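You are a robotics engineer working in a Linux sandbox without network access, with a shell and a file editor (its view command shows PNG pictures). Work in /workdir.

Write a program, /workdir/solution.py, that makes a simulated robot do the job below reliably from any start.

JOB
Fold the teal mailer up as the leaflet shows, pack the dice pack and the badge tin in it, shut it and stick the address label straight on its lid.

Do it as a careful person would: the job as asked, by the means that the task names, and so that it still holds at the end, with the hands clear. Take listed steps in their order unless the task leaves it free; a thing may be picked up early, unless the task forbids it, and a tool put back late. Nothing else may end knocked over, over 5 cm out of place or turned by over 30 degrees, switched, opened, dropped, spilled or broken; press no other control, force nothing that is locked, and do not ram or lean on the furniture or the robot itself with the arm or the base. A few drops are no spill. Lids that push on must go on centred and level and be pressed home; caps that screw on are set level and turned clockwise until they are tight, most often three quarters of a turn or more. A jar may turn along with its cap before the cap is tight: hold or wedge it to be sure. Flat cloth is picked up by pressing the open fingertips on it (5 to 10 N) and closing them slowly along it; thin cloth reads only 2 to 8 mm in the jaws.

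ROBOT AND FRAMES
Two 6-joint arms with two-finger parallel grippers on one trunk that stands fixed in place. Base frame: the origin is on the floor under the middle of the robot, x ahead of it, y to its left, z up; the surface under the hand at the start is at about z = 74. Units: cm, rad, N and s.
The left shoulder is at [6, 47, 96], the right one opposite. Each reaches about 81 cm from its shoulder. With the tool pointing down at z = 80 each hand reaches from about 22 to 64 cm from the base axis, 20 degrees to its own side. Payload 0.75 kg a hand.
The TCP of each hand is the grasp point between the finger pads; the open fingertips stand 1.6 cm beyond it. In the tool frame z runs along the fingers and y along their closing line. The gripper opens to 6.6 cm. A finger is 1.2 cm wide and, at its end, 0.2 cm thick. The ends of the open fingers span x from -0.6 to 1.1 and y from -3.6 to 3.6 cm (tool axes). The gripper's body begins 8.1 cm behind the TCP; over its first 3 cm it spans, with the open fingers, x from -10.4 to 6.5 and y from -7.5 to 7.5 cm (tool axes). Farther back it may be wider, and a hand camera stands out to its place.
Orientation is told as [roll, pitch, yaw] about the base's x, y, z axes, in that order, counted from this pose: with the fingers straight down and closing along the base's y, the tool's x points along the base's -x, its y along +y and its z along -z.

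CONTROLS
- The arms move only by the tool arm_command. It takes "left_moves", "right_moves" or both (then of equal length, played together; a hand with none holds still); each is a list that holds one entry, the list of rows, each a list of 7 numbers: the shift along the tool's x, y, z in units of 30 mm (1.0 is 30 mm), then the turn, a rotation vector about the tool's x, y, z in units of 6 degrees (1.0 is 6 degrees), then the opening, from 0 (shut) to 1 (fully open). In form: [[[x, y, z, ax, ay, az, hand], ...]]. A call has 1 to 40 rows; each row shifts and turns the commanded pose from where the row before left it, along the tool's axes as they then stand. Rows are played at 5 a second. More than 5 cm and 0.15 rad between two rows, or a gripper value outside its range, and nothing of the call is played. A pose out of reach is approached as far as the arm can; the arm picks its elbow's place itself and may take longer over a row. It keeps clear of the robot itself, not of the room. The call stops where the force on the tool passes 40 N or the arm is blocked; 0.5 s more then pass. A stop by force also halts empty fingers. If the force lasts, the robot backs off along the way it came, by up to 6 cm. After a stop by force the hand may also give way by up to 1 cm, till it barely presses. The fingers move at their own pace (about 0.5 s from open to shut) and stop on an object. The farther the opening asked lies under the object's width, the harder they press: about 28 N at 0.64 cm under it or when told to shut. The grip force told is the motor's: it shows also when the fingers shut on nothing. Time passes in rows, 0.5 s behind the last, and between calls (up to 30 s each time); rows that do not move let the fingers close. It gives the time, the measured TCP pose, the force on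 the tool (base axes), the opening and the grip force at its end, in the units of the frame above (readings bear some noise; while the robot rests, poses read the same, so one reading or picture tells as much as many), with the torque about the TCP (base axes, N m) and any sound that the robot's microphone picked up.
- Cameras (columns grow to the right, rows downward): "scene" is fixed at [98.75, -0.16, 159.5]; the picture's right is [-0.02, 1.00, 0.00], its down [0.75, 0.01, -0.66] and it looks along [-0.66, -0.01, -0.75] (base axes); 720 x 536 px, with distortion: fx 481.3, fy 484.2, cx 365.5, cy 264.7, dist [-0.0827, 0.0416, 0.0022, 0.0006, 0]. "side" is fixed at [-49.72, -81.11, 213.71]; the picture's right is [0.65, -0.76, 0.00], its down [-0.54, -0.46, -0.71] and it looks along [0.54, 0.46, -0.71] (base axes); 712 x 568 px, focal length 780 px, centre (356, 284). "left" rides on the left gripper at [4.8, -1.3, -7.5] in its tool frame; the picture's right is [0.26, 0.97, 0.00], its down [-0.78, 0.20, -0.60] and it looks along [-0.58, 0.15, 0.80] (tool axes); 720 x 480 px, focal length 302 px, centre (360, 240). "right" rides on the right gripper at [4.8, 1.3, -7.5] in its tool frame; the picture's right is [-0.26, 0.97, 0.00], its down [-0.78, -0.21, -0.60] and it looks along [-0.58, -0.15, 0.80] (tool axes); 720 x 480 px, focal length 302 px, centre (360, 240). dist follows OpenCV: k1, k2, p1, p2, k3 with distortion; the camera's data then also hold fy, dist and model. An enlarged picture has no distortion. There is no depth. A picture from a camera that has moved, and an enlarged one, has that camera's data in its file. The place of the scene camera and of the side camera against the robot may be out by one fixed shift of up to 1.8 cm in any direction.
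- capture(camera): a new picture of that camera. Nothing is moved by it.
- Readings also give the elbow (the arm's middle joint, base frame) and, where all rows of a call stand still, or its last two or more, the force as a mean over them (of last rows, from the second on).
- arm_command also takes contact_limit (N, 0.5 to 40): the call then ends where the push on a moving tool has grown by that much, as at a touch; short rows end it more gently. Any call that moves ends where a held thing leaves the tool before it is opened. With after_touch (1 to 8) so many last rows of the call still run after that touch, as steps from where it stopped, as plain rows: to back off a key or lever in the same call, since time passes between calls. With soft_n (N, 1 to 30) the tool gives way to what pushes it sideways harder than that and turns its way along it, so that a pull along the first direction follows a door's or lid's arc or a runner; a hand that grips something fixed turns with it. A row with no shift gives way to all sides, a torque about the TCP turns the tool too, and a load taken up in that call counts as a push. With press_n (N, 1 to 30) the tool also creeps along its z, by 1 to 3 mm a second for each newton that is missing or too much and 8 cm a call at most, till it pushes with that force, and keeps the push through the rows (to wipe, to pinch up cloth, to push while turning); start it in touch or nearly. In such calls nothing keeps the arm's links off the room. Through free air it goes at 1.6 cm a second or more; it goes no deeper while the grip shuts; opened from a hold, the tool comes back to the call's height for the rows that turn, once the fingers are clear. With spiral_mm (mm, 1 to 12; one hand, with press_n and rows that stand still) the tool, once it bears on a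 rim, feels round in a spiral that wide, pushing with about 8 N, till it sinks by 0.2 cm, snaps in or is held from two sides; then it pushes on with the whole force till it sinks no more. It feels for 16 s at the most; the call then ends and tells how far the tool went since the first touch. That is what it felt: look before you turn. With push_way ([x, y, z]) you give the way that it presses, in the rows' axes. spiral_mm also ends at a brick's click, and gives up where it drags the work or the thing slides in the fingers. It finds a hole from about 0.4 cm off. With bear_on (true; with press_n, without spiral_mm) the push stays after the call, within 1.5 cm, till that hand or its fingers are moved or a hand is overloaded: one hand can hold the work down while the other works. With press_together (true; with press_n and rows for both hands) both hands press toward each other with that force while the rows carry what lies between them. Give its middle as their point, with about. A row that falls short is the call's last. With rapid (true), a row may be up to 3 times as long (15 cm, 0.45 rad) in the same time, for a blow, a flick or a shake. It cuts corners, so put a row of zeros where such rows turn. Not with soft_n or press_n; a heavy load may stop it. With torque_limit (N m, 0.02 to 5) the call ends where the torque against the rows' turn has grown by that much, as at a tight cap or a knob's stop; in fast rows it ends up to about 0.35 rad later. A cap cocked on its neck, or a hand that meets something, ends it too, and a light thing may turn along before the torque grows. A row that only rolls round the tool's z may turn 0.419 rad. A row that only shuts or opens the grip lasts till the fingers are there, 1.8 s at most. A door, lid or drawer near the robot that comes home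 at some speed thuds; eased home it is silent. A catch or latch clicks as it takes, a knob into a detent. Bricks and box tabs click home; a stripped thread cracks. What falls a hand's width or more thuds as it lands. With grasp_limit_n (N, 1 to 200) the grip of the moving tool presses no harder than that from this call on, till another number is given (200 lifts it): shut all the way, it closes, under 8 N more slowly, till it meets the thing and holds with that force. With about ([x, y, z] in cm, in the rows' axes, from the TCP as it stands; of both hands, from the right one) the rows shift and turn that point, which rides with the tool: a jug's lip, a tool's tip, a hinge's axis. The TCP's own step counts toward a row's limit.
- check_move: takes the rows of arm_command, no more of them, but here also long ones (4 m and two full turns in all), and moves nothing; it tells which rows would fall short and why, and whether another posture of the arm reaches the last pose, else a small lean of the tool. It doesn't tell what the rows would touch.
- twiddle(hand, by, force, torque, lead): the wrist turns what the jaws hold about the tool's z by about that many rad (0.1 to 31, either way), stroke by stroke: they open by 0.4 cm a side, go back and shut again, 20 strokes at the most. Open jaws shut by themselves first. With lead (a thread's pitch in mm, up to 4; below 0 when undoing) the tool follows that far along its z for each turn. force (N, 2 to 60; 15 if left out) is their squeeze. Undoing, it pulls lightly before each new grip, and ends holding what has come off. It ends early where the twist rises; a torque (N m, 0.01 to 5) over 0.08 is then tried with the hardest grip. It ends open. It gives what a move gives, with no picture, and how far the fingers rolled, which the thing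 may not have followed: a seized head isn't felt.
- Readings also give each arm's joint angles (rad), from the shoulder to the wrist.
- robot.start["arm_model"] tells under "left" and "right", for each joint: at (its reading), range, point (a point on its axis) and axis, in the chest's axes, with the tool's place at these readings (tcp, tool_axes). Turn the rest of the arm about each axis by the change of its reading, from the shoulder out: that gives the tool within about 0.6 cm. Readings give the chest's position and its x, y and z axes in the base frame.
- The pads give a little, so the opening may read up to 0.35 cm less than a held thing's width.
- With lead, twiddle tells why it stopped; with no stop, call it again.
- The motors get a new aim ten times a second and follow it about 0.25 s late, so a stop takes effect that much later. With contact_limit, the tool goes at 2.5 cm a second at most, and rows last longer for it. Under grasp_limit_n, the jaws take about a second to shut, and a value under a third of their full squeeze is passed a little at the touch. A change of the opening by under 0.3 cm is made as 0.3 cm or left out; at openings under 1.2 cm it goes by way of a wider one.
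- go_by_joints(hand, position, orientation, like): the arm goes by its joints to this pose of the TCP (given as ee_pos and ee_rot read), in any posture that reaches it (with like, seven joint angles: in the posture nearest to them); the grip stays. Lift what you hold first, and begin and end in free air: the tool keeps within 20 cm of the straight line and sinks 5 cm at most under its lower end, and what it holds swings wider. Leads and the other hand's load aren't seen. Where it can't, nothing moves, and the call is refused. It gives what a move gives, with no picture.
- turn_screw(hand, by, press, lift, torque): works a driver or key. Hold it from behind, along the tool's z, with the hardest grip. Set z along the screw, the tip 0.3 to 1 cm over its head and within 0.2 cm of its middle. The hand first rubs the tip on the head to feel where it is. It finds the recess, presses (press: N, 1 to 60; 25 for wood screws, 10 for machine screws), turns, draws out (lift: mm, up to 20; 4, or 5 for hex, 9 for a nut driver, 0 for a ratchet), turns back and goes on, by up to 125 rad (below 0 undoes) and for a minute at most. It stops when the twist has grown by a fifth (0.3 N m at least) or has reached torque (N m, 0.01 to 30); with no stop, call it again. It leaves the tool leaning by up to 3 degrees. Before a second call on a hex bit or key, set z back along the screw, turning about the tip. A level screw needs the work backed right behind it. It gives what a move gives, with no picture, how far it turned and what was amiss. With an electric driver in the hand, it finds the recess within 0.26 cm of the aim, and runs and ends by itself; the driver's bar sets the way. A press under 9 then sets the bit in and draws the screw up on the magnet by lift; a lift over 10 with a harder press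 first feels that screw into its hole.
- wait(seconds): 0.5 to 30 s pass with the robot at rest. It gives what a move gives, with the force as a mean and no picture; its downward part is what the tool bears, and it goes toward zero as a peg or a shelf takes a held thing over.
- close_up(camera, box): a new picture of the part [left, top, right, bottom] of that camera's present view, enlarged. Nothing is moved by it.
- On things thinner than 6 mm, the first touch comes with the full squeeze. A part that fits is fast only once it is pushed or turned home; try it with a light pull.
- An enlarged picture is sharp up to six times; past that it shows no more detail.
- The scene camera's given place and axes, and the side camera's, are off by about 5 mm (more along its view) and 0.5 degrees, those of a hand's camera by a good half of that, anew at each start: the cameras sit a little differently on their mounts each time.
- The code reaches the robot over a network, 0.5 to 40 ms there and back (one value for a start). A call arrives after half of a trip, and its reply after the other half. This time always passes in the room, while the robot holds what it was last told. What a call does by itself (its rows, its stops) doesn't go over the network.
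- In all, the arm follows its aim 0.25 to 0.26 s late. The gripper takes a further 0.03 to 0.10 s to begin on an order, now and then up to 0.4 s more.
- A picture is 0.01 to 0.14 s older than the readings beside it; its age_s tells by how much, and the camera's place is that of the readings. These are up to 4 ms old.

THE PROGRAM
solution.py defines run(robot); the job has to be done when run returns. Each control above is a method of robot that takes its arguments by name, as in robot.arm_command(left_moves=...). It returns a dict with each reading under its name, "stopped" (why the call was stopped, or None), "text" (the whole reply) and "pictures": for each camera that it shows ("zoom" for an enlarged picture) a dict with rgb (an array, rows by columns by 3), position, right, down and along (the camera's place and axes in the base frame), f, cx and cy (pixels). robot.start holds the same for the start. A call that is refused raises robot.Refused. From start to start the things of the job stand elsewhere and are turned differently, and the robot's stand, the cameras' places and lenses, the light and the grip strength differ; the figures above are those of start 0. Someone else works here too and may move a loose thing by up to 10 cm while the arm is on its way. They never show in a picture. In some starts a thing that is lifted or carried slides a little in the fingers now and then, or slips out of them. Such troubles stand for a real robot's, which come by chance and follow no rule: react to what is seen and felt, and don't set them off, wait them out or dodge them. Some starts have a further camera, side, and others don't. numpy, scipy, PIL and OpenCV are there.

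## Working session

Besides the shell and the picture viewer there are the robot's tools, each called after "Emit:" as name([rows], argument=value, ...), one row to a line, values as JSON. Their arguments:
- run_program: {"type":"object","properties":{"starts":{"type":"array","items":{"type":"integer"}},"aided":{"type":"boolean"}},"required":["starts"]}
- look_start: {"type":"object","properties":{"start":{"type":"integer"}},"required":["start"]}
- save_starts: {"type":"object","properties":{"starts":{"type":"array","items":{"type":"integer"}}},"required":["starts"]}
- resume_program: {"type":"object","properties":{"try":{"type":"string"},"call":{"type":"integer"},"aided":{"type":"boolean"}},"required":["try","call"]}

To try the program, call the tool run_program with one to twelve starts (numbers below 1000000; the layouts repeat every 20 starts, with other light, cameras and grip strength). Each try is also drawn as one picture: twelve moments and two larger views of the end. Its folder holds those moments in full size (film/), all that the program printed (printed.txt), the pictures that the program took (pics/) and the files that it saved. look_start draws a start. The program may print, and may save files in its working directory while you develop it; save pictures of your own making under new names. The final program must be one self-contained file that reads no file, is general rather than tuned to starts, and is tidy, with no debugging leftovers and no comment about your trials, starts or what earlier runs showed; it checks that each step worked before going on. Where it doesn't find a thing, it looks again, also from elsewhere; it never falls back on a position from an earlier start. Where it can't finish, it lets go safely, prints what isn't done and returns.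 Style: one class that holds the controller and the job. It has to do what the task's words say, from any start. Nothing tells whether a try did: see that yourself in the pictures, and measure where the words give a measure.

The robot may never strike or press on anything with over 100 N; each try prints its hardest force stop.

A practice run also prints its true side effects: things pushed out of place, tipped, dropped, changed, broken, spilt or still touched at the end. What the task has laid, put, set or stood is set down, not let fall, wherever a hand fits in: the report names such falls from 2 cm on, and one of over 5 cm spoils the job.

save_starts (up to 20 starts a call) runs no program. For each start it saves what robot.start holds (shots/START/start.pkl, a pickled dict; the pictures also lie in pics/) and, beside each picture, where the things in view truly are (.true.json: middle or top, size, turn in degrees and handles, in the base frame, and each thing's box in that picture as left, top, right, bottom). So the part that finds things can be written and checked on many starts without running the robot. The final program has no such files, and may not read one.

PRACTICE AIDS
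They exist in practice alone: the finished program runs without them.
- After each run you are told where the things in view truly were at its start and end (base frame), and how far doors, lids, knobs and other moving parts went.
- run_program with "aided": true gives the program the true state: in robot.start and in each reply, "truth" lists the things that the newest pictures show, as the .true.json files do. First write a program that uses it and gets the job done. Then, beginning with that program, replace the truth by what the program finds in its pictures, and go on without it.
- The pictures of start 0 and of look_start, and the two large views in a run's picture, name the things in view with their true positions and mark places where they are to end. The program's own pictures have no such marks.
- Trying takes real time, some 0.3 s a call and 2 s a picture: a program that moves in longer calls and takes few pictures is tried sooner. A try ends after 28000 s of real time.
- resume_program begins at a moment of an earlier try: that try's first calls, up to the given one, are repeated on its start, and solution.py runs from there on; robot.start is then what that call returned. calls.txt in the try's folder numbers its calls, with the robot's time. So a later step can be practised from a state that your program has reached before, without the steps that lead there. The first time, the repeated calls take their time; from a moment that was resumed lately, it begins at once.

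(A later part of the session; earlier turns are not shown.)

Emit:
run_program(starts=[43,48,49,50,51,52,53,54], aided=true)

```text
start 43: the program ran to its end; ended at 629 s after 242 calls; force stops 0; side effects: none; picture: runs/086_start43/film.png
truly, at the start (base frame, cm): teal mailer middle [28.5, 1.1, 74.1], turned -72.0 degrees; dice pack middle [57.3, 46.5, 74.9], turned -69.0 degrees; teal mailer inside top [28.9, 1.2, 74.3], turned -72.0 degrees; badge tin middle [42.8, 43.5, 74.8], turned -7.0 degrees; address label middle [38.6, -39.0, 81.5], turned -59.0 degrees; teal mailer left lid wing middle [41.0, 16.1, 74.1], turned to 0.0 degrees (shut 90.0, open 0.0); teal mailer right outer wall middle [32.4, -10.6, 74.1], turned to -0.0 degrees (shut 90.0, open 0.0); teal mailer front wall middle [20.6, -1.5, 74.1], turned to 0.0 degrees (shut 90.0, open 0.0); teal mailer right front ear middle [24.3, -12.3, 74.1], turned to -0.0 degrees (shut 90.0, open 0.0); teal mailer right wall top middle [33.4, -13.7, 74.1], turned to 0.0 degrees (shut 90.0, open 0.0); lead plug middle [41.4, 58.6, 74.7], turned -90.0 degrees; teal mailer back wall middle [36.5, 3.7, 74.1], turned to -0.0 degrees (shut 90.0, open 0.0); teal mailer right back ear middle [39.9, -7.1, 74.1], turned to 0.0 degrees (shut 90.0, open 0.0); teal mailer left back ear middle [32.8, 14.5, 74.1], turned to 0.0 degrees (shut 90.0, open 0.0); teal mailer right inner wall middle [34.4, -16.8, 74.1], turned to 0.0 degrees (shut 90.0, open 0.0); teal mailer left inner wall middle [22.6, 19.0, 74.1], turned to 0.0 degrees (shut 90.0, open 0.0)
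truly, at the end (base frame, cm): teal mailer middle [37.3, -2.4, 74.1], turned -86.0 degrees; dice pack middle [57.3, 46.5, 74.9], turned -69.0 degrees; teal mailer inside top [37.7, -2.3, 74.3], turned -86.0 degrees; badge tin middle [42.8, 43.5, 74.8], turned -7.0 degrees; address label middle [38.6, -39.0, 81.5], turned -59.0 degrees; teal mailer right lid wing middle [43.8, -12.2, 85.3], turned to 0.3 degrees (shut 90.0, open 0.0); teal mailer left lid wing middle [40.6, 7.5, 85.2], turned to 50.9 degrees (shut 90.0, open 0.0); teal mailer right front ear middle [31.6, -13.9, 76.9], turned to -29.8 degrees (shut 90.0, open 0.0); teal mailer tuck flap middle [42.6, -2.0, 93.1], turned to 0.1 degrees (shut 90.0, open 0.0); teal mailer right inner wall middle [38.8, -21.1, 74.3], turned to 0.1 degrees (shut 90.0, open 0.0); label feeder middle [42.8, -36.5, 77.7], turned -59.0 degrees; teal mailer left inner wall middle [36.3, 10.7, 77.8], turned to 35.9 degrees (shut 90.0, open 0.0); teal mailer right wall top middle [38.5, -17.9, 74.2], turned to 0.9 degrees (shut 90.0, open 0.0); teal mailer left wall top middle [36.2, 12.7, 75.4], turned to 89.1 degrees (shut 90.0, open 0.0); teal mailer right outer wall middle [38.3, -14.6, 74.2], turned to 0.7 degrees (shut 90.0, open 0.0); teal mailer right back ear middle [45.1, -12.8, 76.8], turned to -33.7 degrees (shut 90.0, open 0.0)
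truly, parts that move: teal mailer left lid wing turns from 90 (shut) to 0 (open) degrees: 0 at the start, -4.4 to 91.2 on the way, 50.9 at the end; teal mailer right outer wall turns from 90 (shut) to 0 (open) degrees: -0 at the start, -2.6 to 2.3 on the way, 0.7 at the end; teal mailer front wall turns from 90 (shut) to 0 (open) degrees: 0 at the start, 0 to 158.9 on the way, 89.2 at the end; teal mailer right front ear turns from 90 (shut) to 0 (open) degrees: -0 at the start, -64.5 to 1.3 on the way, -29.8 at the end; teal mailer right wall top turns from 90 (shut) to 0 (open) degrees: 0 at the start, -0.6 to 1.9 on the way, 0.9 at the end; teal mailer back wall turns from 90 (shut) to 0 (open) degrees: -0 at the start, -0.1 to 161.3 on the way, 84.5 at the end; teal mailer right back ear turns from 90 (shut) to 0 (open) degrees: 0 at the start, -73.7 to 0.2 on the way, -33.7 at the end; teal mailer left back ear turns from 90 (shut) to 0 (open) degrees: 0 at the start, -73.7 to 149.1 on the way, 84.6 at the end

start 48: the program ran to its end; ended at 1082 s after 380 calls; force stops 0; side effects: none; picture: runs/086_start48/film.png
truly, at the start (base frame, cm): teal mailer middle [32.4, -6.8, 74.1], turned -72.0 degrees; dice pack middle [41.3, 38.0, 74.9], turned 121.0 degrees; teal mailer inside top [32.8, -6.7, 74.3], turned -72.0 degrees; badge tin middle [61.4, 34.7, 74.8], turned 97.0 degrees; address label middle [53.5, -45.6, 81.5], turned -117.0 degrees; teal mailer left lid wing middle [45.0, 8.2, 74.1], turned to 0.0 degrees (shut 90.0, open 0.0); teal mailer right outer wall middle [36.2, -18.5, 74.1], turned to -0.0 degrees (shut 90.0, open 0.0); teal mailer right front ear middle [28.1, -20.1, 74.1], turned to -0.0 degrees (shut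 90.0, open 0.0); teal mailer left back ear middle [36.7, 6.6, 74.1], turned to 0.0 degrees (shut 90.0, open 0.0); teal mailer right wall top middle [37.2, -21.6, 74.1], turned to 0.0 degrees (shut 90.0, open 0.0); teal mailer front wall middle [24.5, -9.3, 74.1], turned to 0.0 degrees (shut 90.0, open 0.0); teal mailer right back ear middle [43.7, -15.1, 74.1], turned to 0.0 degrees (shut 90.0, open 0.0); teal mailer right inner wall middle [38.2, -24.7, 74.1], turned to 0.0 degrees (shut 90.0, open 0.0); teal mailer left inner wall middle [26.6, 11.1, 74.1], turned to 0.0 degrees (shut 90.0, open 0.0); teal mailer back wall middle [40.4, -4.2, 74.1], turned to -0.0 degrees (shut 90.0, open 0.0); teal mailer left wall top middle [27.6, 8.1, 74.1], turned to 0.0 degrees (shut 90.0, open 0.0)
truly, at the end (base frame, cm): teal mailer middle [40.0, 2.4, 74.1], turned -87.0 degrees; dice pack middle [39.3, 6.4, 75.2], turned 3.0 degrees; teal mailer inside top [40.4, 2.4, 74.3], turned -87.0 degrees; badge tin middle [40.0, 0.1, 75.1], turned 141.0 degrees; address label middle [40.0, 0.8, 80.0], turned -87.0 degrees; teal mailer left wall top middle [39.5, 11.4, 80.0], turned to 92.5 degrees (shut 90.0, open 0.0); teal mailer left front ear middle [36.5, 11.2, 77.0], turned to 89.5 degrees (shut 90.0, open 0.0); teal mailer left outer wall middle [39.5, 11.7, 77.1], turned to 89.5 degrees (shut 90.0, open 0.0); teal mailer left inner wall middle [39.5, 11.0, 77.1], turned to 86.8 degrees (shut 90.0, open 0.0); teal mailer left lid wing middle [39.7, 10.2, 77.7], turned to 99.6 degrees (shut 90.0, open 0.0); teal mailer left back ear middle [42.5, 11.6, 76.9], turned to 89.5 degrees (shut 90.0, open 0.0); teal mailer right wall top middle [40.5, -6.6, 80.0], turned to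 93.1 degrees (shut 90.0, open 0.0); teal mailer right front ear middle [37.5, -6.8, 77.0], turned to 89.5 degrees (shut 90.0, open 0.0); teal mailer right outer wall middle [40.6, -6.9, 77.1], turned to 89.5 degrees (shut 90.0, open 0.0); teal mailer right inner wall middle [40.5, -6.2, 77.1], turned to 86.2 degrees (shut 90.0, open 0.0); teal mailer right lid wing middle [40.6, -5.4, 77.7], turned to 100.1 degrees (shut 90.0, open 0.0)
truly, parts that move: teal mailer left lid wing turns from 90 (shut) to 0 (open) degrees: 0 at the start, -4.1 to 172 on the way, 99.6 at the end; teal mailer right outer wall turns from 90 (shut) to 0 (open) degrees: -0 at the start, -2.1 to 90.4 on the way, 89.5 at the end; teal mailer right front ear turns from 90 (shut) to 0 (open) degrees: -0 at the start, -65 to 160 on the way, 89.5 at the end; teal mailer left back ear turns from 90 (shut) to 0 (open) degrees: 0 at the start, -74.6 to 139.3 on the way, 89.5 at the end; teal mailer right wall top turns from 90 (shut) to 0 (open) degrees: 0 at the start, -0.8 to 99.2 on the way, 93.1 at the end; teal mailer front wall turns from 90 (shut) to 0 (open) degrees: 0 at the start, 0 to 159.2 on the way, 89.4 at the end; teal mailer right back ear turns from 90 (shut) to 0 (open) degrees: 0 at the start, -74.6 to 152.5 on the way, 89.5 at the end; teal mailer right inner wall turns from 90 (shut) to 0 (open) degrees: 0 at the start, 0 to 109.9 on the way, 86.2 at the end

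start 49: the program ran to its end; ended at 1074 s after 378 calls; force stops 0; side effects: none; picture: runs/086_start49/film.png
truly, at the start (base frame, cm): teal mailer middle [26.7, 5.5, 74.1], turned -69.0 degrees; dice pack middle [59.0, 33.5, 74.9], turned 150.0 degrees; teal mailer inside top [27.1, 5.6, 74.3], turned -69.0 degrees; badge tin middle [47.9, 32.9, 74.8], turned -176.0 degrees; address label middle [58.4, -42.9, 81.5], turned -69.0 degrees; teal mailer right inner wall middle [33.5, -12.1, 74.1], turned to 0.0 degrees (shut 90.0, open 0.0); teal mailer right wall top middle [32.3, -9.1, 74.1], turned to 0.0 degrees (shut 90.0, open 0.0); teal mailer right outer wall middle [31.2, -6.0, 74.1], turned to -0.0 degrees (shut 90.0, open 0.0); teal mailer right back ear middle [38.5, -2.2, 74.1], turned to 0.0 degrees (shut 90.0, open 0.0); teal mailer right front ear middle [23.2, -8.1, 74.1], turned to -0.0 degrees (shut 90.0, open 0.0); teal mailer left lid wing middle [38.4, 21.1, 74.1], turned to 0.0 degrees (shut 90.0, open 0.0); teal mailer left back ear middle [30.2, 19.0, 74.1], turned to 0.0 degrees (shut 90.0, open 0.0); teal mailer right lid wing middle [45.9, 1.8, 74.1], turned to 0.0 degrees (shut 90.0, open 0.0); teal mailer tuck flap middle [49.4, 14.3, 74.1], turned to -0.0 degrees (shut 90.0, open 0.0); teal mailer back wall middle [34.5, 8.5, 74.1], turned to -0.0 degrees (shut 90.0, open 0.0); teal mailer front wall middle [18.9, 2.4, 74.1], turned to 0.0 degrees (shut 90.0, open 0.0)
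truly, at the end (base frame, cm): teal mailer middle [38.1, 2.6, 74.1], turned -87.0 degrees; badge tin middle [37.8, -0.7, 75.1], turned -92.0 degrees; address label middle [37.8, 0.9, 80.0], turned -87.0 degrees; teal mailer left wall top middle [37.7, 11.6, 80.0], turned to 92.3 degrees (shut 90.0, open 0.0); teal mailer left front ear middle [34.6, 11.4, 77.0], turned to 89.5 degrees (shut 90.0, open 0.0); teal mailer left outer wall middle [37.6, 11.9, 77.1], turned to 89.5 degrees (shut 90.0, open 0.0); teal mailer left lid wing middle [37.8, 10.4, 77.7], turned to 100.0 degrees (shut 90.0, open 0.0); teal mailer left inner wall middle [37.7, 11.2, 77.1], turned to 87.0 degrees (shut 90.0, open 0.0); teal mailer left back ear middle [40.6, 11.7, 76.9], turned to 89.5 degrees (shut 90.0, open 0.0); teal mailer right wall top middle [38.6, -6.4, 80.0], turned to 93.6 degrees (shut 90.0, open 0.0); teal mailer right front ear middle [35.6, -6.6, 77.0], turned to 89.5 degrees (shut 90.0, open 0.0); teal mailer right outer wall middle [38.6, -6.8, 77.1], turned to 89.5 degrees (shut 90.0, open 0.0); teal mailer right inner wall middle [38.6, -6.0, 77.1], turned to 85.7 degrees (shut 90.0, open 0.0); teal mailer lid middle [38.2, 2.6, 79.8], turned to 91.5 degrees (shut 90.0, open 0.0); teal mailer right lid wing middle [38.6, -5.2, 77.7], turned to 100.1 degrees (shut 90.0, open 0.0); teal mailer front wall middle [32.7, 2.3, 77.1], turned to 89.4 degrees (shut 90.0, open 0.0)
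truly, parts that move: teal mailer right inner wall turns from 90 (shut) to 0 (open) degrees: 0 at the start, 0 to 109.4 on the way, 85.7 at the end; teal mailer right wall top turns from 90 (shut) to 0 (open) degrees: 0 at the start, -0.7 to 99 on the way, 93.6 at the end; teal mailer right outer wall turns from 90 (shut) to 0 (open) degrees: -0 at the start, -3.5 to 90.4 on the way, 89.5 at the end; teal mailer right back ear turns from 90 (shut) to 0 (open) degrees: 0 at the start, -75.4 to 144.9 on the way, 89.5 at the end; teal mailer right front ear turns from 90 (shut) to 0 (open) degrees: -0 at the start, -58.8 to 164.4 on the way, 89.5 at the end; teal mailer left lid wing turns from 90 (shut) to 0 (open) degrees: 0 at the start, -5.8 to 172 on the way, 100 at the end; teal mailer left back ear turns from 90 (shut) to 0 (open) degrees: 0 at the start, -75.4 to 150.8 on the way, 89.5 at the end; teal mailer right lid wing turns from 90 (shut) to 0 (open) degrees: 0 at the start, 0 to 172 on the way, 100.1 at the end

start 50: the program ran to its end; ended at 1116 s after 395 calls; force stops 0; side effects: none; picture: runs/086_start50/film.png
truly, at the start (base frame, cm): teal mailer middle [29.0, -1.2, 74.1], turned -55.0 degrees; dice pack middle [65.0, 36.9, 74.9], turned -30.0 degrees; teal mailer inside top [29.4, -0.9, 74.3], turned -55.0 degrees; badge tin middle [55.3, 40.8, 74.8], turned 92.0 degrees; address label middle [34.9, -33.3, 81.5], turned -105.0 degrees; teal mailer left lid wing middle [36.7, 16.8, 74.1], turned to 0.0 degrees (shut 90.0, open 0.0); teal mailer tuck flap middle [49.0, 12.8, 74.1], turned to -0.0 degrees (shut 90.0, open 0.0); teal mailer front wall middle [22.2, -5.9, 74.1], turned to 0.0 degrees (shut 90.0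, open 0.0); teal mailer right outer wall middle [36.1, -11.3, 74.1], turned to -0.0 degrees (shut 90.0, open 0.0); teal mailer right front ear middle [28.8, -15.2, 74.1], turned to -0.0 degrees (shut 90.0, open 0.0); teal mailer lid middle [42.6, 8.3, 74.1], turned to -0.0 degrees (shut 90.0, open 0.0); teal mailer back wall middle [35.9, 3.6, 74.1], turned to -0.0 degrees (shut 90.0, open 0.0); teal mailer right wall top middle [38.0, -14.0, 74.1], turned to 0.0 degrees (shut 90.0, open 0.0); teal mailer right back ear middle [42.3, -5.8, 74.1], turned to 0.0 degrees (shut 90.0, open 0.0); teal mailer left back ear middle [29.3, 12.8, 74.1], turned to 0.0 degrees (shut 90.0, open 0.0); teal mailer left front ear middle [15.8, 3.4, 74.1], turned to -0.0 degrees (shut 90.0, open 0.0)
truly, at the end (base frame, cm): teal mailer middle [39.0, 2.6, 74.1], turned -89.0 degrees; teal mailer inside top [39.4, 2.6, 74.3], turned -89.0 degrees; address label middle [38.9, 0.8, 80.0], turned -89.0 degrees; label feeder middle [39.5, -34.6, 77.7], turned -105.0 degrees; teal mailer left wall top middle [38.9, 11.6, 80.0], turned to 93.1 degrees (shut 90.0, open 0.0); teal mailer left front ear middle [35.8, 11.5, 77.0], turned to 89.5 degrees (shut 90.0, open 0.0); teal mailer left outer wall middle [38.9, 11.9, 77.1], turned to 89.5 degrees (shut 90.0, open 0.0); teal mailer left lid wing middle [39.0, 10.4, 77.7], turned to 100.0 degrees (shut 90.0, open 0.0); teal mailer left inner wall middle [38.9, 11.2, 77.1], turned to 86.2 degrees (shut 90.0, open 0.0); teal mailer left back ear middle [41.8, 11.6, 76.9], turned to 89.5 degrees (shut 90.0, open 0.0); teal mailer right wall top middle [39.2, -6.5, 80.0], turned to 93.3 degrees (shut 90.0, open 0.0); teal mailer right front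 ear middle [36.2, -6.5, 77.0], turned to 89.5 degrees (shut 90.0, open 0.0); teal mailer right outer wall middle [39.2, -6.8, 77.1], turned to 89.5 degrees (shut 90.0, open 0.0); teal mailer right inner wall middle [39.2, -6.1, 77.1], turned to 86.0 degrees (shut 90.0, open 0.0); teal mailer right lid wing middle [39.3, -5.3, 77.7], turned to 100.1 degrees (shut 90.0, open 0.0); teal mailer lid middle [39.1, 2.6, 79.8], turned to 91.5 degrees (shut 90.0, open 0.0)
truly, parts that move: teal mailer left lid wing turns from 90 (shut) to 0 (open) degrees: 0 at the start, -4.2 to 172 on the way, 100 at the end; teal mailer tuck flap turns from 90 (shut) to 0 (open) degrees: -0 at the start, -0.1 to 116 on the way, 88.1 at the end; teal mailer front wall turns from 90 (shut) to 0 (open) degrees: 0 at the start, 0 to 160.5 on the way, 89.4 at the end; teal mailer right outer wall turns from 90 (shut) to 0 (open) degrees: -0 at the start, -4.1 to 90.4 on the way, 89.5 at the end; teal mailer right front ear turns from 90 (shut) to 0 (open) degrees: -0 at the start, -70.6 to 161.6 on the way, 89.5 at the end; teal mailer lid turns from 90 (shut) to 0 (open) degrees: -0 at the start, -4.5 to 91.5 on the way, 91.5 at the end; teal mailer back wall turns from 90 (shut) to 0 (open) degrees: -0 at the start, -0.1 to 162 on the way, 91 at the end; teal mailer right wall top turns from 90 (shut) to 0 (open) degrees: 0 at the start, -0.7 to 99.1 on the way, 93.3 at the end

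start 51: the program ran to its end; ended at 1166 s after 437 calls; force stops 0; side effects: none; picture: runs/086_start51/film.png
truly, at the start (base frame, cm): teal mailer middle [33.8, -10.4, 74.1], turned -67.0 degrees; dice pack middle [42.5, 27.6, 74.9], turned -16.0 degrees; teal mailer inside top [34.1, -10.3, 74.3], turned -67.0 degrees; badge tin middle [57.0, 22.5, 74.8], turned 125.0 degrees; address label middle [33.0, -58.3, 81.5], turned -80.0 degrees; teal mailer right inner wall middle [41.2, -27.7, 74.1], turned to 0.0 degrees (shut 90.0, open 0.0); teal mailer right wall top middle [39.9, -24.7, 74.1], turned to 0.0 degrees (shut 90.0, open 0.0); teal mailer right outer wall middle [38.6, -21.7, 74.1], turned to -0.0 degrees (shut 90.0, open 0.0); teal mailer right back ear middle [45.8, -17.6, 74.1], turned to 0.0 degrees (shut 90.0, open 0.0); teal mailer left wall top middle [27.6, 3.9, 74.1], turned to 0.0 degrees (shut 90.0, open 0.0); teal mailer left inner wall middle [26.4, 6.9, 74.1], turned to 0.0 degrees (shut 90.0, open 0.0); teal mailer left outer wall middle [28.9, 0.9, 74.1], turned to -0.0 degrees (shut 90.0, open 0.0); teal mailer left back ear middle [36.8, 3.3, 74.1], turned to 0.0 degrees (shut 90.0, open 0.0); teal mailer right front ear middle [30.7, -24.1, 74.1], turned to -0.0 degrees (shut 90.0, open 0.0); mailer leaflet middle [70.0, -20.7, 87.3], turned -92.0 degrees; teal mailer left front ear middle [21.7, -3.2, 74.1], turned to -0.0 degrees (shut 90.0, open 0.0)
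truly, at the end (base frame, cm): teal mailer middle [39.1, 3.0, 74.1], turned -88.0 degrees; dice pack middle [38.4, 6.6, 75.2], turned -177.0 degrees; teal mailer inside top [39.5, 3.0, 74.3], turned -88.0 degrees; badge tin middle [39.4, -0.3, 75.1], turned 108.0 degrees; address label middle [39.3, 1.1, 80.0], turned -88.0 degrees; teal mailer left wall top middle [38.8, 12.0, 80.0], turned to 92.7 degrees (shut 90.0, open 0.0); teal mailer left front ear middle [35.7, 11.8, 77.0], turned to 89.5 degrees (shut 90.0, open 0.0); teal mailer left outer wall middle [38.8, 12.3, 77.1], turned to 89.5 degrees (shut 90.0, open 0.0); teal mailer left inner wall middle [38.8, 11.6, 77.1], turned to 86.6 degrees (shut 90.0, open 0.0); teal mailer left lid wing middle [38.9, 10.8, 77.7], turned to 99.9 degrees (shut 90.0, open 0.0); teal mailer left back ear middle [41.7, 12.1, 76.9], turned to 89.5 degrees (shut 90.0, open 0.0); teal mailer right wall top middle [39.5, -6.1, 80.0], turned to 93.5 degrees (shut 90.0, open 0.0); lead plug middle [41.3, 38.6, 74.7], turned -90.0 degrees; motor lead middle [29.1, 42.3, 74.3]; teal mailer right front ear middle [36.4, -6.2, 77.0], turned to 89.5 degrees (shut 90.0, open 0.0); teal mailer right outer wall middle [39.5, -6.4, 77.1], turned to 89.5 degrees (shut 90.0, open 0.0)
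truly, parts that move: teal mailer right inner wall turns from 90 (shut) to 0 (open) degrees: 0 at the start, 0 to 109.3 on the way, 85.7 at the end; teal mailer right wall top turns from 90 (shut) to 0 (open) degrees: 0 at the start, -0.7 to 99.1 on the way, 93.5 at the end; teal mailer right outer wall turns from 90 (shut) to 0 (open) degrees: -0 at the start, -3.1 to 90.4 on the way, 89.5 at the end; teal mailer right back ear turns from 90 (shut) to 0 (open) degrees: 0 at the start, -76.2 to 158.1 on the way, 89.5 at the end; teal mailer left wall top turns from 90 (shut) to 0 (open) degrees: 0 at the start, -0.4 to 94.4 on the way, 92.7 at the end; teal mailer left inner wall turns from 90 (shut) to 0 (open) degrees: 0 at the start, -0.1 to 111.2 on the way, 86.6 at the end; teal mailer left outer wall turns from 90 (shut) to 0 (open) degrees: -0 at the start, -0 to 90.4 on the way, 89.5 at the end; teal mailer left back ear turns from 90 (shut) to 0 (open) degrees: 0 at the start, -76.2 to 151 on the way, 89.5 at the end

start 52: the program ran to its end; ended at 1076 s after 389 calls; force stops 0; side effects: none; picture: runs/086_start52/film.png
truly, at the start (base frame, cm): teal mailer middle [25.9, -0.2, 74.1], turned -101.0 degrees; dice pack middle [37.2, 44.0, 74.9], turned 9.0 degrees; teal mailer inside top [26.3, -0.3, 74.3], turned -101.0 degrees; badge tin middle [55.6, 44.2, 74.8], turned 43.0 degrees; address label middle [53.5, -39.4, 81.5], turned -98.0 degrees; teal mailer back wall middle [34.1, -1.8, 74.1], turned to -0.0 degrees (shut 90.0, open 0.0); teal mailer right outer wall middle [23.5, -12.2, 74.1], turned to -0.0 degrees (shut 90.0, open 0.0); teal mailer right back ear middle [31.7, -13.0, 74.1], turned to 0.0 degrees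 (shut 90.0, open 0.0); teal mailer front wall middle [17.7, 1.5, 74.1], turned to -0.0 degrees (shut 90.0, open 0.0); teal mailer right wall top middle [22.8, -15.5, 74.1], turned to 0.0 degrees (shut 90.0, open 0.0); teal mailer lid middle [42.1, -3.5, 74.1], turned to -0.0 degrees (shut 90.0, open 0.0); teal mailer right front ear middle [15.6, -9.7, 74.1], turned to -0.0 degrees (shut 90.0, open 0.0); teal mailer left back ear middle [36.2, 9.3, 74.1], turned to 0.0 degrees (shut 90.0, open 0.0); teal mailer right lid wing middle [40.1, -13.6, 74.1], turned to 0.0 degrees (shut 90.0, open 0.0); teal mailer left outer wall middle [28.3, 11.9, 74.1], turned to -0.0 degrees (shut 90.0, open 0.0); teal mailer right inner wall middle [22.2, -18.6, 74.1], turned to 0.0 degrees (shut 90.0, open 0.0)
truly, at the end (base frame, cm): teal mailer middle [38.5, 2.1, 74.1], turned -90.0 degrees; dice pack middle [38.2, 6.0, 75.2], turned -180.0 degrees; teal mailer inside top [38.9, 2.1, 74.3], turned -90.0 degrees; badge tin middle [38.1, -0.6, 75.1], turned 83.0 degrees; address label middle [38.4, 0.2, 80.0], turned -90.0 degrees; teal mailer left wall top middle [38.5, 11.1, 80.0], turned to 92.9 degrees (shut 90.0, open 0.0); teal mailer left front ear middle [35.5, 11.1, 77.0], turned to 89.5 degrees (shut 90.0, open 0.0); teal mailer left outer wall middle [38.5, 11.4, 77.1], turned to 89.5 degrees (shut 90.0, open 0.0); teal mailer left lid wing middle [38.6, 9.9, 77.7], turned to 99.4 degrees (shut 90.0, open 0.0); teal mailer left inner wall middle [38.5, 10.7, 77.1], turned to 86.4 degrees (shut 90.0, open 0.0); teal mailer right wall top middle [38.5, -7.0, 80.0], turned to 93.3 degrees (shut 90.0, open 0.0); teal mailer left back ear middle [41.5, 11.1, 76.9], turned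 to 89.5 degrees (shut 90.0, open 0.0); teal mailer right outer wall middle [38.5, -7.3, 77.1], turned to 89.5 degrees (shut 90.0, open 0.0); teal mailer right inner wall middle [38.5, -6.6, 77.1], turned to 86.0 degrees (shut 90.0, open 0.0); teal mailer right lid wing middle [38.6, -5.8, 77.7], turned to 99.7 degrees (shut 90.0, open 0.0); teal mailer right back ear middle [41.5, -7.0, 76.9], turned to 89.5 degrees (shut 90.0, open 0.0)
truly, parts that move: teal mailer back wall turns from 90 (shut) to 0 (open) degrees: -0 at the start, -0.1 to 162.1 on the way, 91 at the end; teal mailer right outer wall turns from 90 (shut) to 0 (open) degrees: -0 at the start, -3.5 to 90.4 on the way, 89.5 at the end; teal mailer right back ear turns from 90 (shut) to 0 (open) degrees: 0 at the start, -76.4 to 151.1 on the way, 89.5 at the end; teal mailer front wall turns from 90 (shut) to 0 (open) degrees: -0 at the start, -0 to 153 on the way, 89.4 at the end; teal mailer right wall top turns from 90 (shut) to 0 (open) degrees: 0 at the start, -0.7 to 99.2 on the way, 93.3 at the end; teal mailer lid turns from 90 (shut) to 0 (open) degrees: -0 at the start, -4 to 91.5 on the way, 91.5 at the end; teal mailer right front ear turns from 90 (shut) to 0 (open) degrees: -0 at the start, -45.2 to 159.6 on the way, 89.5 at the end; teal mailer left back ear turns from 90 (shut) to 0 (open) degrees: 0 at the start, -76.4 to 146.4 on the way, 89.5 at the end

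start 53: the program ran to its end; ended at 1101 s after 400 calls; force stops 0; side effects: none; picture: runs/086_start53/film.png
truly, at the start (base frame, cm): teal mailer middle [29.9, 2.8, 74.1], turned -116.0 degrees; dice pack middle [37.8, 39.6, 74.9], turned 93.0 degrees; teal mailer inside top [30.2, 2.7, 74.3], turned -116.0 degrees; badge tin middle [64.3, 34.7, 74.8], turned 91.0 degrees; address label middle [43.0, -32.9, 81.5], turned -124.0 degrees; teal mailer right back ear middle [32.3, -11.0, 74.1], turned to 0.0 degrees (shut 90.0, open 0.0); teal mailer back wall middle [37.4, -0.8, 74.1], turned to -0.0 degrees (shut 90.0, open 0.0); teal mailer right lid wing middle [40.3, -13.8, 74.1], turned to 0.0 degrees (shut 90.0, open 0.0); teal mailer lid middle [44.8, -4.4, 74.1], turned to -0.0 degrees (shut 90.0, open 0.0); teal mailer right outer wall middle [24.5, -8.2, 74.1], turned to -0.0 degrees (shut 90.0, open 0.0); teal mailer left inner wall middle [38.1, 19.7, 74.1], turned to 0.0 degrees (shut 90.0, open 0.0); teal mailer right wall top middle [23.1, -11.2, 74.1], turned to 0.0 degrees (shut 90.0, open 0.0); teal mailer left wall top middle [36.7, 16.8, 74.1], turned to 0.0 degrees (shut 90.0, open 0.0); teal mailer right inner wall middle [21.6, -14.1, 74.1], turned to 0.0 degrees (shut 90.0, open 0.0); teal mailer left outer wall middle [35.3, 13.9, 74.1], turned to -0.0 degrees (shut 90.0, open 0.0); teal mailer tuck flap middle [51.8, -7.9, 74.1], turned to -0.0 degrees (shut 90.0, open 0.0)
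truly, at the end (base frame, cm): teal mailer middle [39.2, 2.7, 74.1], turned -86.0 degrees; dice pack middle [38.1, 6.9, 75.2], turned 5.0 degrees; teal mailer inside top [39.6, 2.7, 74.3], turned -86.0 degrees; badge tin middle [39.0, 0.2, 75.1], turned 131.0 degrees; address label middle [39.1, 1.0, 80.0], turned -86.0 degrees; teal mailer left wall top middle [38.5, 11.7, 80.0], turned to 92.7 degrees (shut 90.0, open 0.0); teal mailer left front ear middle [35.5, 11.5, 77.0], turned to 89.5 degrees (shut 90.0, open 0.0); teal mailer left outer wall middle [38.5, 12.0, 77.1], turned to 89.5 degrees (shut 90.0, open 0.0); teal mailer left lid wing middle [38.7, 10.5, 77.7], turned to 99.8 degrees (shut 90.0, open 0.0); teal mailer left inner wall middle [38.5, 11.3, 77.1], turned to 86.6 degrees (shut 90.0, open 0.0); teal mailer left back ear middle [41.5, 11.9, 76.9], turned to 89.5 degrees (shut 90.0, open 0.0); label feeder middle [47.0, -35.6, 77.7], turned -124.0 degrees; teal mailer right wall top middle [39.9, -6.3, 80.0], turned to 93.5 degrees (shut 90.0, open 0.0); teal mailer right front ear middle [36.8, -6.5, 77.0], turned to 89.5 degrees (shut 90.0, open 0.0); teal mailer lid middle [39.3, 2.7, 79.8], turned to 91.5 degrees (shut 90.0, open 0.0); teal mailer right outer wall middle [39.9, -6.6, 77.1], turned to 89.5 degrees (shut 90.0, open 0.0)
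truly, parts that move: teal mailer right back ear turns from 90 (shut) to 0 (open) degrees: 0 at the start, -71.5 to 160.6 on the way, 89.5 at the end; teal mailer back wall turns from 90 (shut) to 0 (open) degrees: -0 at the start, -0.1 to 160.7 on the way, 91 at the end; teal mailer right lid wing turns from 90 (shut) to 0 (open) degrees: 0 at the start, 0 to 172 on the way, 100.3 at the end; teal mailer lid turns from 90 (shut) to 0 (open) degrees: -0 at the start, -3.3 to 91.5 on the way, 91.5 at the end; teal mailer right outer wall turns from 90 (shut) to 0 (open) degrees: -0 at the start, -4.6 to 90.4 on the way, 89.5 at the end; teal mailer left inner wall turns from 90 (shut) to 0 (open) degrees: 0 at the start, -0.2 to 111.2 on the way, 86.6 at the end; teal mailer right wall top turns from 90 (shut) to 0 (open) degrees: 0 at the start, -0.8 to 99 on the way, 93.5 at the end; teal mailer left wall top turns from 90 (shut) to 0 (open) degrees: 0 at the start, -0.5 to 94.8 on the way, 92.7 at the end

start 54: the program ran to its end; ended at 1055 s after 384 calls; force stops 0; side effects: none; picture: runs/086_start54/film.png
truly, at the start (base frame, cm): teal mailer middle [32.6, 1.7, 74.1], turned -103.0 degrees; dice pack middle [39.8, 39.2, 74.9], turned -36.0 degrees; teal mailer inside top [33.0, 1.6, 74.3], turned -103.0 degrees; badge tin middle [49.3, 39.2, 74.8], turned -11.0 degrees; address label middle [34.6, -36.4, 81.5], turned -88.0 degrees; teal mailer left inner wall middle [36.7, 20.1, 74.1], turned to 0.0 degrees (shut 90.0, open 0.0); teal mailer left wall top middle [36.0, 16.9, 74.1], turned to 0.0 degrees (shut 90.0, open 0.0); teal mailer left outer wall middle [35.2, 13.7, 74.1], turned to -0.0 degrees (shut 90.0,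 open 0.0); teal mailer right back ear middle [38.1, -11.1, 74.1], turned to 0.0 degrees (shut 90.0, open 0.0); teal mailer right outer wall middle [29.9, -10.3, 74.1], turned to -0.0 degrees (shut 90.0, open 0.0); teal mailer left back ear middle [43.0, 11.0, 74.1], turned to 0.0 degrees (shut 90.0, open 0.0); teal mailer right wall top middle [29.2, -13.5, 74.1], turned to 0.0 degrees (shut 90.0, open 0.0); teal mailer back wall middle [40.7, -0.1, 74.1], turned to -0.0 degrees (shut 90.0, open 0.0); teal mailer right inner wall middle [28.5, -16.6, 74.1], turned to 0.0 degrees (shut 90.0, open 0.0); teal mailer left front ear middle [27.0, 14.6, 74.1], turned to -0.0 degrees (shut 90.0, open 0.0); teal mailer right lid wing middle [46.5, -12.0, 74.1], turned to 0.0 degrees (shut 90.0, open 0.0)
truly, at the end (base frame, cm): teal mailer middle [38.7, 2.4, 74.1], turned -89.0 degrees; dice pack middle [38.2, 5.9, 75.2], turned -179.0 degrees; teal mailer inside top [39.1, 2.4, 74.3], turned -89.0 degrees; badge tin middle [38.5, -0.8, 75.1], turned -69.0 degrees; address label middle [38.8, 0.7, 80.0], turned -90.0 degrees; label feeder middle [39.4, -36.3, 77.7], turned -88.0 degrees; teal mailer left wall top middle [38.6, 11.4, 80.0], turned to 92.9 degrees (shut 90.0, open 0.0); teal mailer left front ear middle [35.6, 11.4, 77.0], turned to 89.5 degrees (shut 90.0, open 0.0); teal mailer left outer wall middle [38.6, 11.8, 77.1], turned to 89.5 degrees (shut 90.0, open 0.0); teal mailer left inner wall middle [38.6, 11.0, 77.1], turned to 86.4 degrees (shut 90.0, open 0.0); teal mailer left lid wing middle [38.7, 10.2, 77.7], turned to 100.0 degrees (shut 90.0, open 0.0); teal mailer left back ear middle [41.6, 11.5, 76.9], turned to 89.5 degrees (shut 90.0,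 open 0.0); teal mailer right wall top middle [38.9, -6.6, 80.0], turned to 93.0 degrees (shut 90.0, open 0.0); teal mailer right front ear middle [35.8, -6.6, 77.0], turned to 89.5 degrees (shut 90.0, open 0.0); teal mailer right outer wall middle [38.9, -6.9, 77.1], turned to 89.5 degrees (shut 90.0, open 0.0); teal mailer right inner wall middle [38.9, -6.2, 77.1], turned to 86.3 degrees (shut 90.0, open 0.0)
truly, parts that move: teal mailer left inner wall turns from 90 (shut) to 0 (open) degrees: 0 at the start, 0 to 110.2 on the way, 86.4 at the end; teal mailer left wall top turns from 90 (shut) to 0 (open) degrees: 0 at the start, -0.4 to 97.5 on the way, 92.9 at the end; teal mailer left outer wall turns from 90 (shut) to 0 (open) degrees: -0 at the start, -0 to 90.5 on the way, 89.5 at the end; teal mailer right back ear turns from 90 (shut) to 0 (open) degrees: 0 at the start, -76.5 to 153.5 on the way, 89.5 at the end; teal mailer right outer wall turns from 90 (shut) to 0 (open) degrees: -0 at the start, -3.1 to 90.4 on the way, 89.5 at the end; teal mailer left back ear turns from 90 (shut) to 0 (open) degrees: 0 at the start, -76.5 to 151.2 on the way, 89.5 at the end; teal mailer right wall top turns from 90 (shut) to 0 (open) degrees: 0 at the start, -0.8 to 99.1 on the way, 93 at the end; teal mailer back wall turns from 90 (shut) to 0 (open) degrees: -0 at the start, -0.1 to 162.1 on the way, 91 at the end
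```

```bash
cd /workdir; dev/s 086
```

```text
086_start43 FAIL 0:1 1:0 2:2 3:3 4:3 5:3 6:3 7:5 END 242 t 629.2 []
      [7] the mailer does not look as expected
      [7] Not done: locking the left wall folding the right ears raising the right wall locking t
086_start48 OK 0:1 1:0 2:2 3:3 4:3 5:2 6:3 7:1 8:2 9:4 10:1 11:2 12:2 13:2 14:2 END 380 t 1082.4 ['374 label off [-0.2 -0.1] -0.7 true [-0.2 0.2 -0.1 0.0]']
086_start49 OK 0:1 1:0 2:2 3:3 4:3 5:2 6:3 7:1 8:2 9:4 10:1 11:2 12:2 13:2 14:2 END 378 t 1073.9 ['372 label off [-0.1 0.0] 0.3 true [-0.1 -0.1 -0.1 0.0]']
086_start50 OK 0:1 1:0 2:3 3:3 4:3 5:2 6:3 7:1 8:2 9:4 10:1 11:2 12:2 13:2 14:2 END 395 t 1116.0 ['389 label off [0 0.1] -0.2 true [0 0.2 -0.1 0.0]']
086_start51 OK 0:1 1:2 2:3 3:3 4:3 5:2 6:3 7:1 8:2 9:4 10:1 11:2 12:2 13:2 14:2 END 437 t 1166.3 ['431 label off [0.1 0.3] -0.3 true [0.1 0.4 -0.1 0.0]']
086_start52 OK 0:1 1:0 2:2 3:3 4:3 5:2 6:3 7:1 8:2 9:4 10:1 11:2 12:2 13:2 14:2 END 389 t 1076.0 ['383 label off [0.0 0.1] -0.4 true [0.1 0.2 -0.1 0.0]']
086_start53 OK 0:1 1:0 2:3 3:3 4:3 5:2 6:3 7:1 8:2 9:4 10:1 11:2 12:2 13:2 14:2 END 400 t 1100.9 ['394 label off [0.1 0.1] -0.2 true [-0.1 0.1 -0.1 0.0]']
086_start54 OK 0:1 1:0 2:3 3:3 4:3 5:2 6:3 7:1 8:2 9:4 10:1 11:2 12:2 13:2 14:2 END 384 t 1055.3 ['378 label off [0 0.2] -0.4 true [-0.1 0.4 -0.1 -1.0]']
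```

```bash
cd /workdir; dev/l 086_start43 3 7 | cut -c1-200; dev/rd 086_start43 150 200 L | cut -c1-120
```

```text
/workdir/runs/086_start43
== 3 folding the back wall @54 t=112 cpu=29
78 raise_back [0.1 -0.2 0.1] 339 94 2 | bw 59/50 l 6/9 lbe -3/0 rbe -2/0
89 drag [0.1 0 -0.1] 376 92 2 | bw 58/50 l 1/9 lbe -2/0 rbe -10/0
102 set_back [0.0 -0.1 -0.7] 439 91 5 | bw 97/96 l 8/12 lbe -40/-36 rbe -41/-36
== 4 folding the front wall @102 t=248 cpu=40
113 drag [0.1 -0.1 -0.7] 415 94 3 | bw 89/96
129 raise_front [0.1 -0.1 -0.8] 396 95 4 | fw 17/18 bw 88/88 lfe 22/20
146 set_front [0.2 0.2 0] 501 91 8 | fw 91/93 lfe -29/-30 lbe -46/-36 rfe -27/-30
== 5 folding the left ears @146 t=372 cpu=45
151 fold_ears_in [0.2 -0.2 -0.1] 218 83 6 | l 13/9 lbe -36/-36
162 fold_ears [0.1 -0.2 -0.5] 219 80 8 | lfe 86/88 lbe 58/63 llw 0/28
169 fold_ears [0.1 -0.2 -0.4] 248 85 10 | lfe 87/88 lbe 85/85 llw 0/43
== 6 raising the left wall @169 t=436 cpu=53
176 pry_side [0.0 -0.2 0.1] 242 88 9 | low 11/13
183 leave [0.2 -0.7 -1.2] 217 85 6 | bw 76/80 lfe 94/88 low 39/37
191 leave [0.1 -0.2 -0.1] 220 73 13 | lfe 87/88 llw 0/51 low 41/43 lwt 53/38
== 7 locking the left wall @191 t=490 cpu=56
199 leave [0.2 -0.4 -0.2] 131 59 21 | low 74/14 lwt 94/89 liw 38/26 rbe -36/-34
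PRINT Trying again: the mailer does not look as expected
210 lock_side [0.1 0.3 -0.7] 292 65 23 | bw 84/85 low 56/14 lwt 77/89 liw 42/26 rfe -18/-30
220 leave [0.0 -0.3 -0.3] 113 62 23 | fw 79/89 low 68/14 lwt 70/87 liw 86/31
228 leave [0.1 -0.4 0] 113 60 23 | lbe 80/85 low 66/11 lwt 83/89 liw 74/36
236 leave [-0.2 -0.2 0.1] 137 66 18 | lfe 86/99 lbe 82/98 low 30/2 lwt 31/120 liw 3/36
PRINT Not done: locking the left wall folding the right ears raising the right wall locking t
END 242 t 629.2
152 swing 391 | L w0.00 F 2 -1 4 @ -19.0 -5.8 8.0 e -0.0 0.2 -0.0
153 fold_ear 396 | L w0.00 F 4 -1 2 @ -6.2 -3.5 1.5 e 0.2 0.0 0.0
154 wait 399 | L w0.00 F 3 0 2 @ -6.2 -3.5 1.4 e 0.2 -0.0 -0.1
155 fold_ear 401 | L w0.00 F 7 -4 -10 @ -15.5 -3.7 5.0 e 0.3 0.2 0.1
156 swing 403 | L w0.00 F -11 2 4 @ -19.1 6.2 7.9 e -0.1 0.0 -0.1
157 fold_ear 408 | L w0.00 F -10 12 9 @ -7.2 4.7 1.9 e -0.9 1.1 0.2
158 wait 411 | L w0.00 F -7 10 8 @ -7.2 4.8 1.9 e -0.8 1.1 0.3
159 fold_ear 413 | L w0.00 F 8 -5 -9 @ -15.7 4.3 5.0 e 0.1 0.2 0.0
160 swing 417 | L w6.59 F 8 -6 -4 @ -15.1 -6.5 16.1 e 0.0 0.3 0.1
163 swing 422 | L w0.00 F -10 4 5 @ -19.0 5.2 8.0 e 0.0 0.1 0.0
164 fold_ear 427 | L w0.00 F -8 9 7 @ -6.9 3.9 1.5 e -0.5 0.3 -0.1
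165 wait 431 | L w0.00 F -7 9 5 @ -6.8 4.0 1.6 e -0.4 0.5 0.0
166 fold_ear 433 | L w0.00 F 9 -5 -9 @ -15.8 4.3 5.0 e -0.0 0.3 0.1
167 swing 436 | L w6.59 F 9 -7 -4 @ -14.9 -7.0 15.9 e 0.0 0.1 -0.1
170 swing 442 | L w4.61 F -9 5 1 @ -23.1 -0.0 7.0 e 0.0 -0.0 -0.0
171 pry 444 | L w4.70 F -10 14 11 @ -21.8 -0.1 0.1 e -0.2 -0.1 0.0
172 pry 445 | L w4.64 F -10 14 17 @ -21.9 -0.0 0.0 e -0.2 -0.0 0.0
173 pry 449 | L w4.61 F 2 -2 4 @ -23.1 -0.0 5.1 e 0.0 -0.0 0.1
174 swing 451 | L w6.59 F 10 -6 -3 @ -14.8 -7.2 16.0 e 0.1 -0.1 0.0
177 swing 454 | L w5.89 F -6 1 3 @ -24.4 -1.0 7.2 e 0.1 0.0 0.2
178 take_side 460 | L w1.98 F -6 13 2 @ -9.3 -1.0 6.4 e 0.2 -0.0 0.1
179 wait 463 | L w1.98 F -5 11 1 @ -9.3 -1.0 6.5 e 0.2 -0.0 0.1
180 leave 466 | L w4.00 F 10 -6 -5 @ -19.2 -0.9 11.6 e 0.1 0.1 0.3
181 swing 467 | L w6.59 F 9 -6 -2 @ -14.9 -6.9 16.1 e 0.2 0.1 0.1
184 swing 470 | L w5.89 F -8 3 4 @ -21.1 -1.1 9.6 e -0.2 -0.1 -0.0
185 take_side 474 | L w1.95 F -6 12 2 @ -11.3 -1.0 6.0 e -0.0 -0.0 -0.0
186 crease_side 479 | L w0.61 F -8 15 6 @ -12.6 -1.3 5.4 e 0.6 -0.3 0.5
187 wait 481 | L w0.61 F -5 9 6 @ -12.7 -1.2 5.3 e 0.6 -0.2 0.4
188 leave 485 | L w2.62 F 8 -12 -3 @ -12.6 -2.9 13.2 e -0.3 0.1 0.2
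189 swing 490 | L w6.59 F 9 -8 -4 @ -15.2 -6.8 16.0 e -0.1 0.0 0.0
192 swing 494 | L w6.59 F -6 8 2 @ -14.6 -1.1 13.9 e -0.1 -0.1 -0.1
193 roll_side 500 | L w3.68 F -5 12 6 @ -7.0 -0.1 1.8 e -0.5 0.9 0.3
194 roll_side 504 | L w0.19 F 4 -6 0 @ -8.7 -0.6 2.3 e 0.3 0.4 1.0
195 roll_side 507 | L w2.69 F 6 -12 -5 @ -8.9 -4.0 8.6 e 0.1 0.0 0.1
196 leave 508 | L w2.69 F 0 -0 -8 @ -9.1 -2.9 10.2 e -0.1 0.1 0.2
197 swing 513 | L w6.59 F 9 -7 -2 @ -15.3 -6.6 15.9 e -0.2 0.1 -0.1
200 jump 519 | L w6.59 F -3 1 -3 @ -15.6 -6.6 15.7 e -0.3 -0.3 -0.2
```

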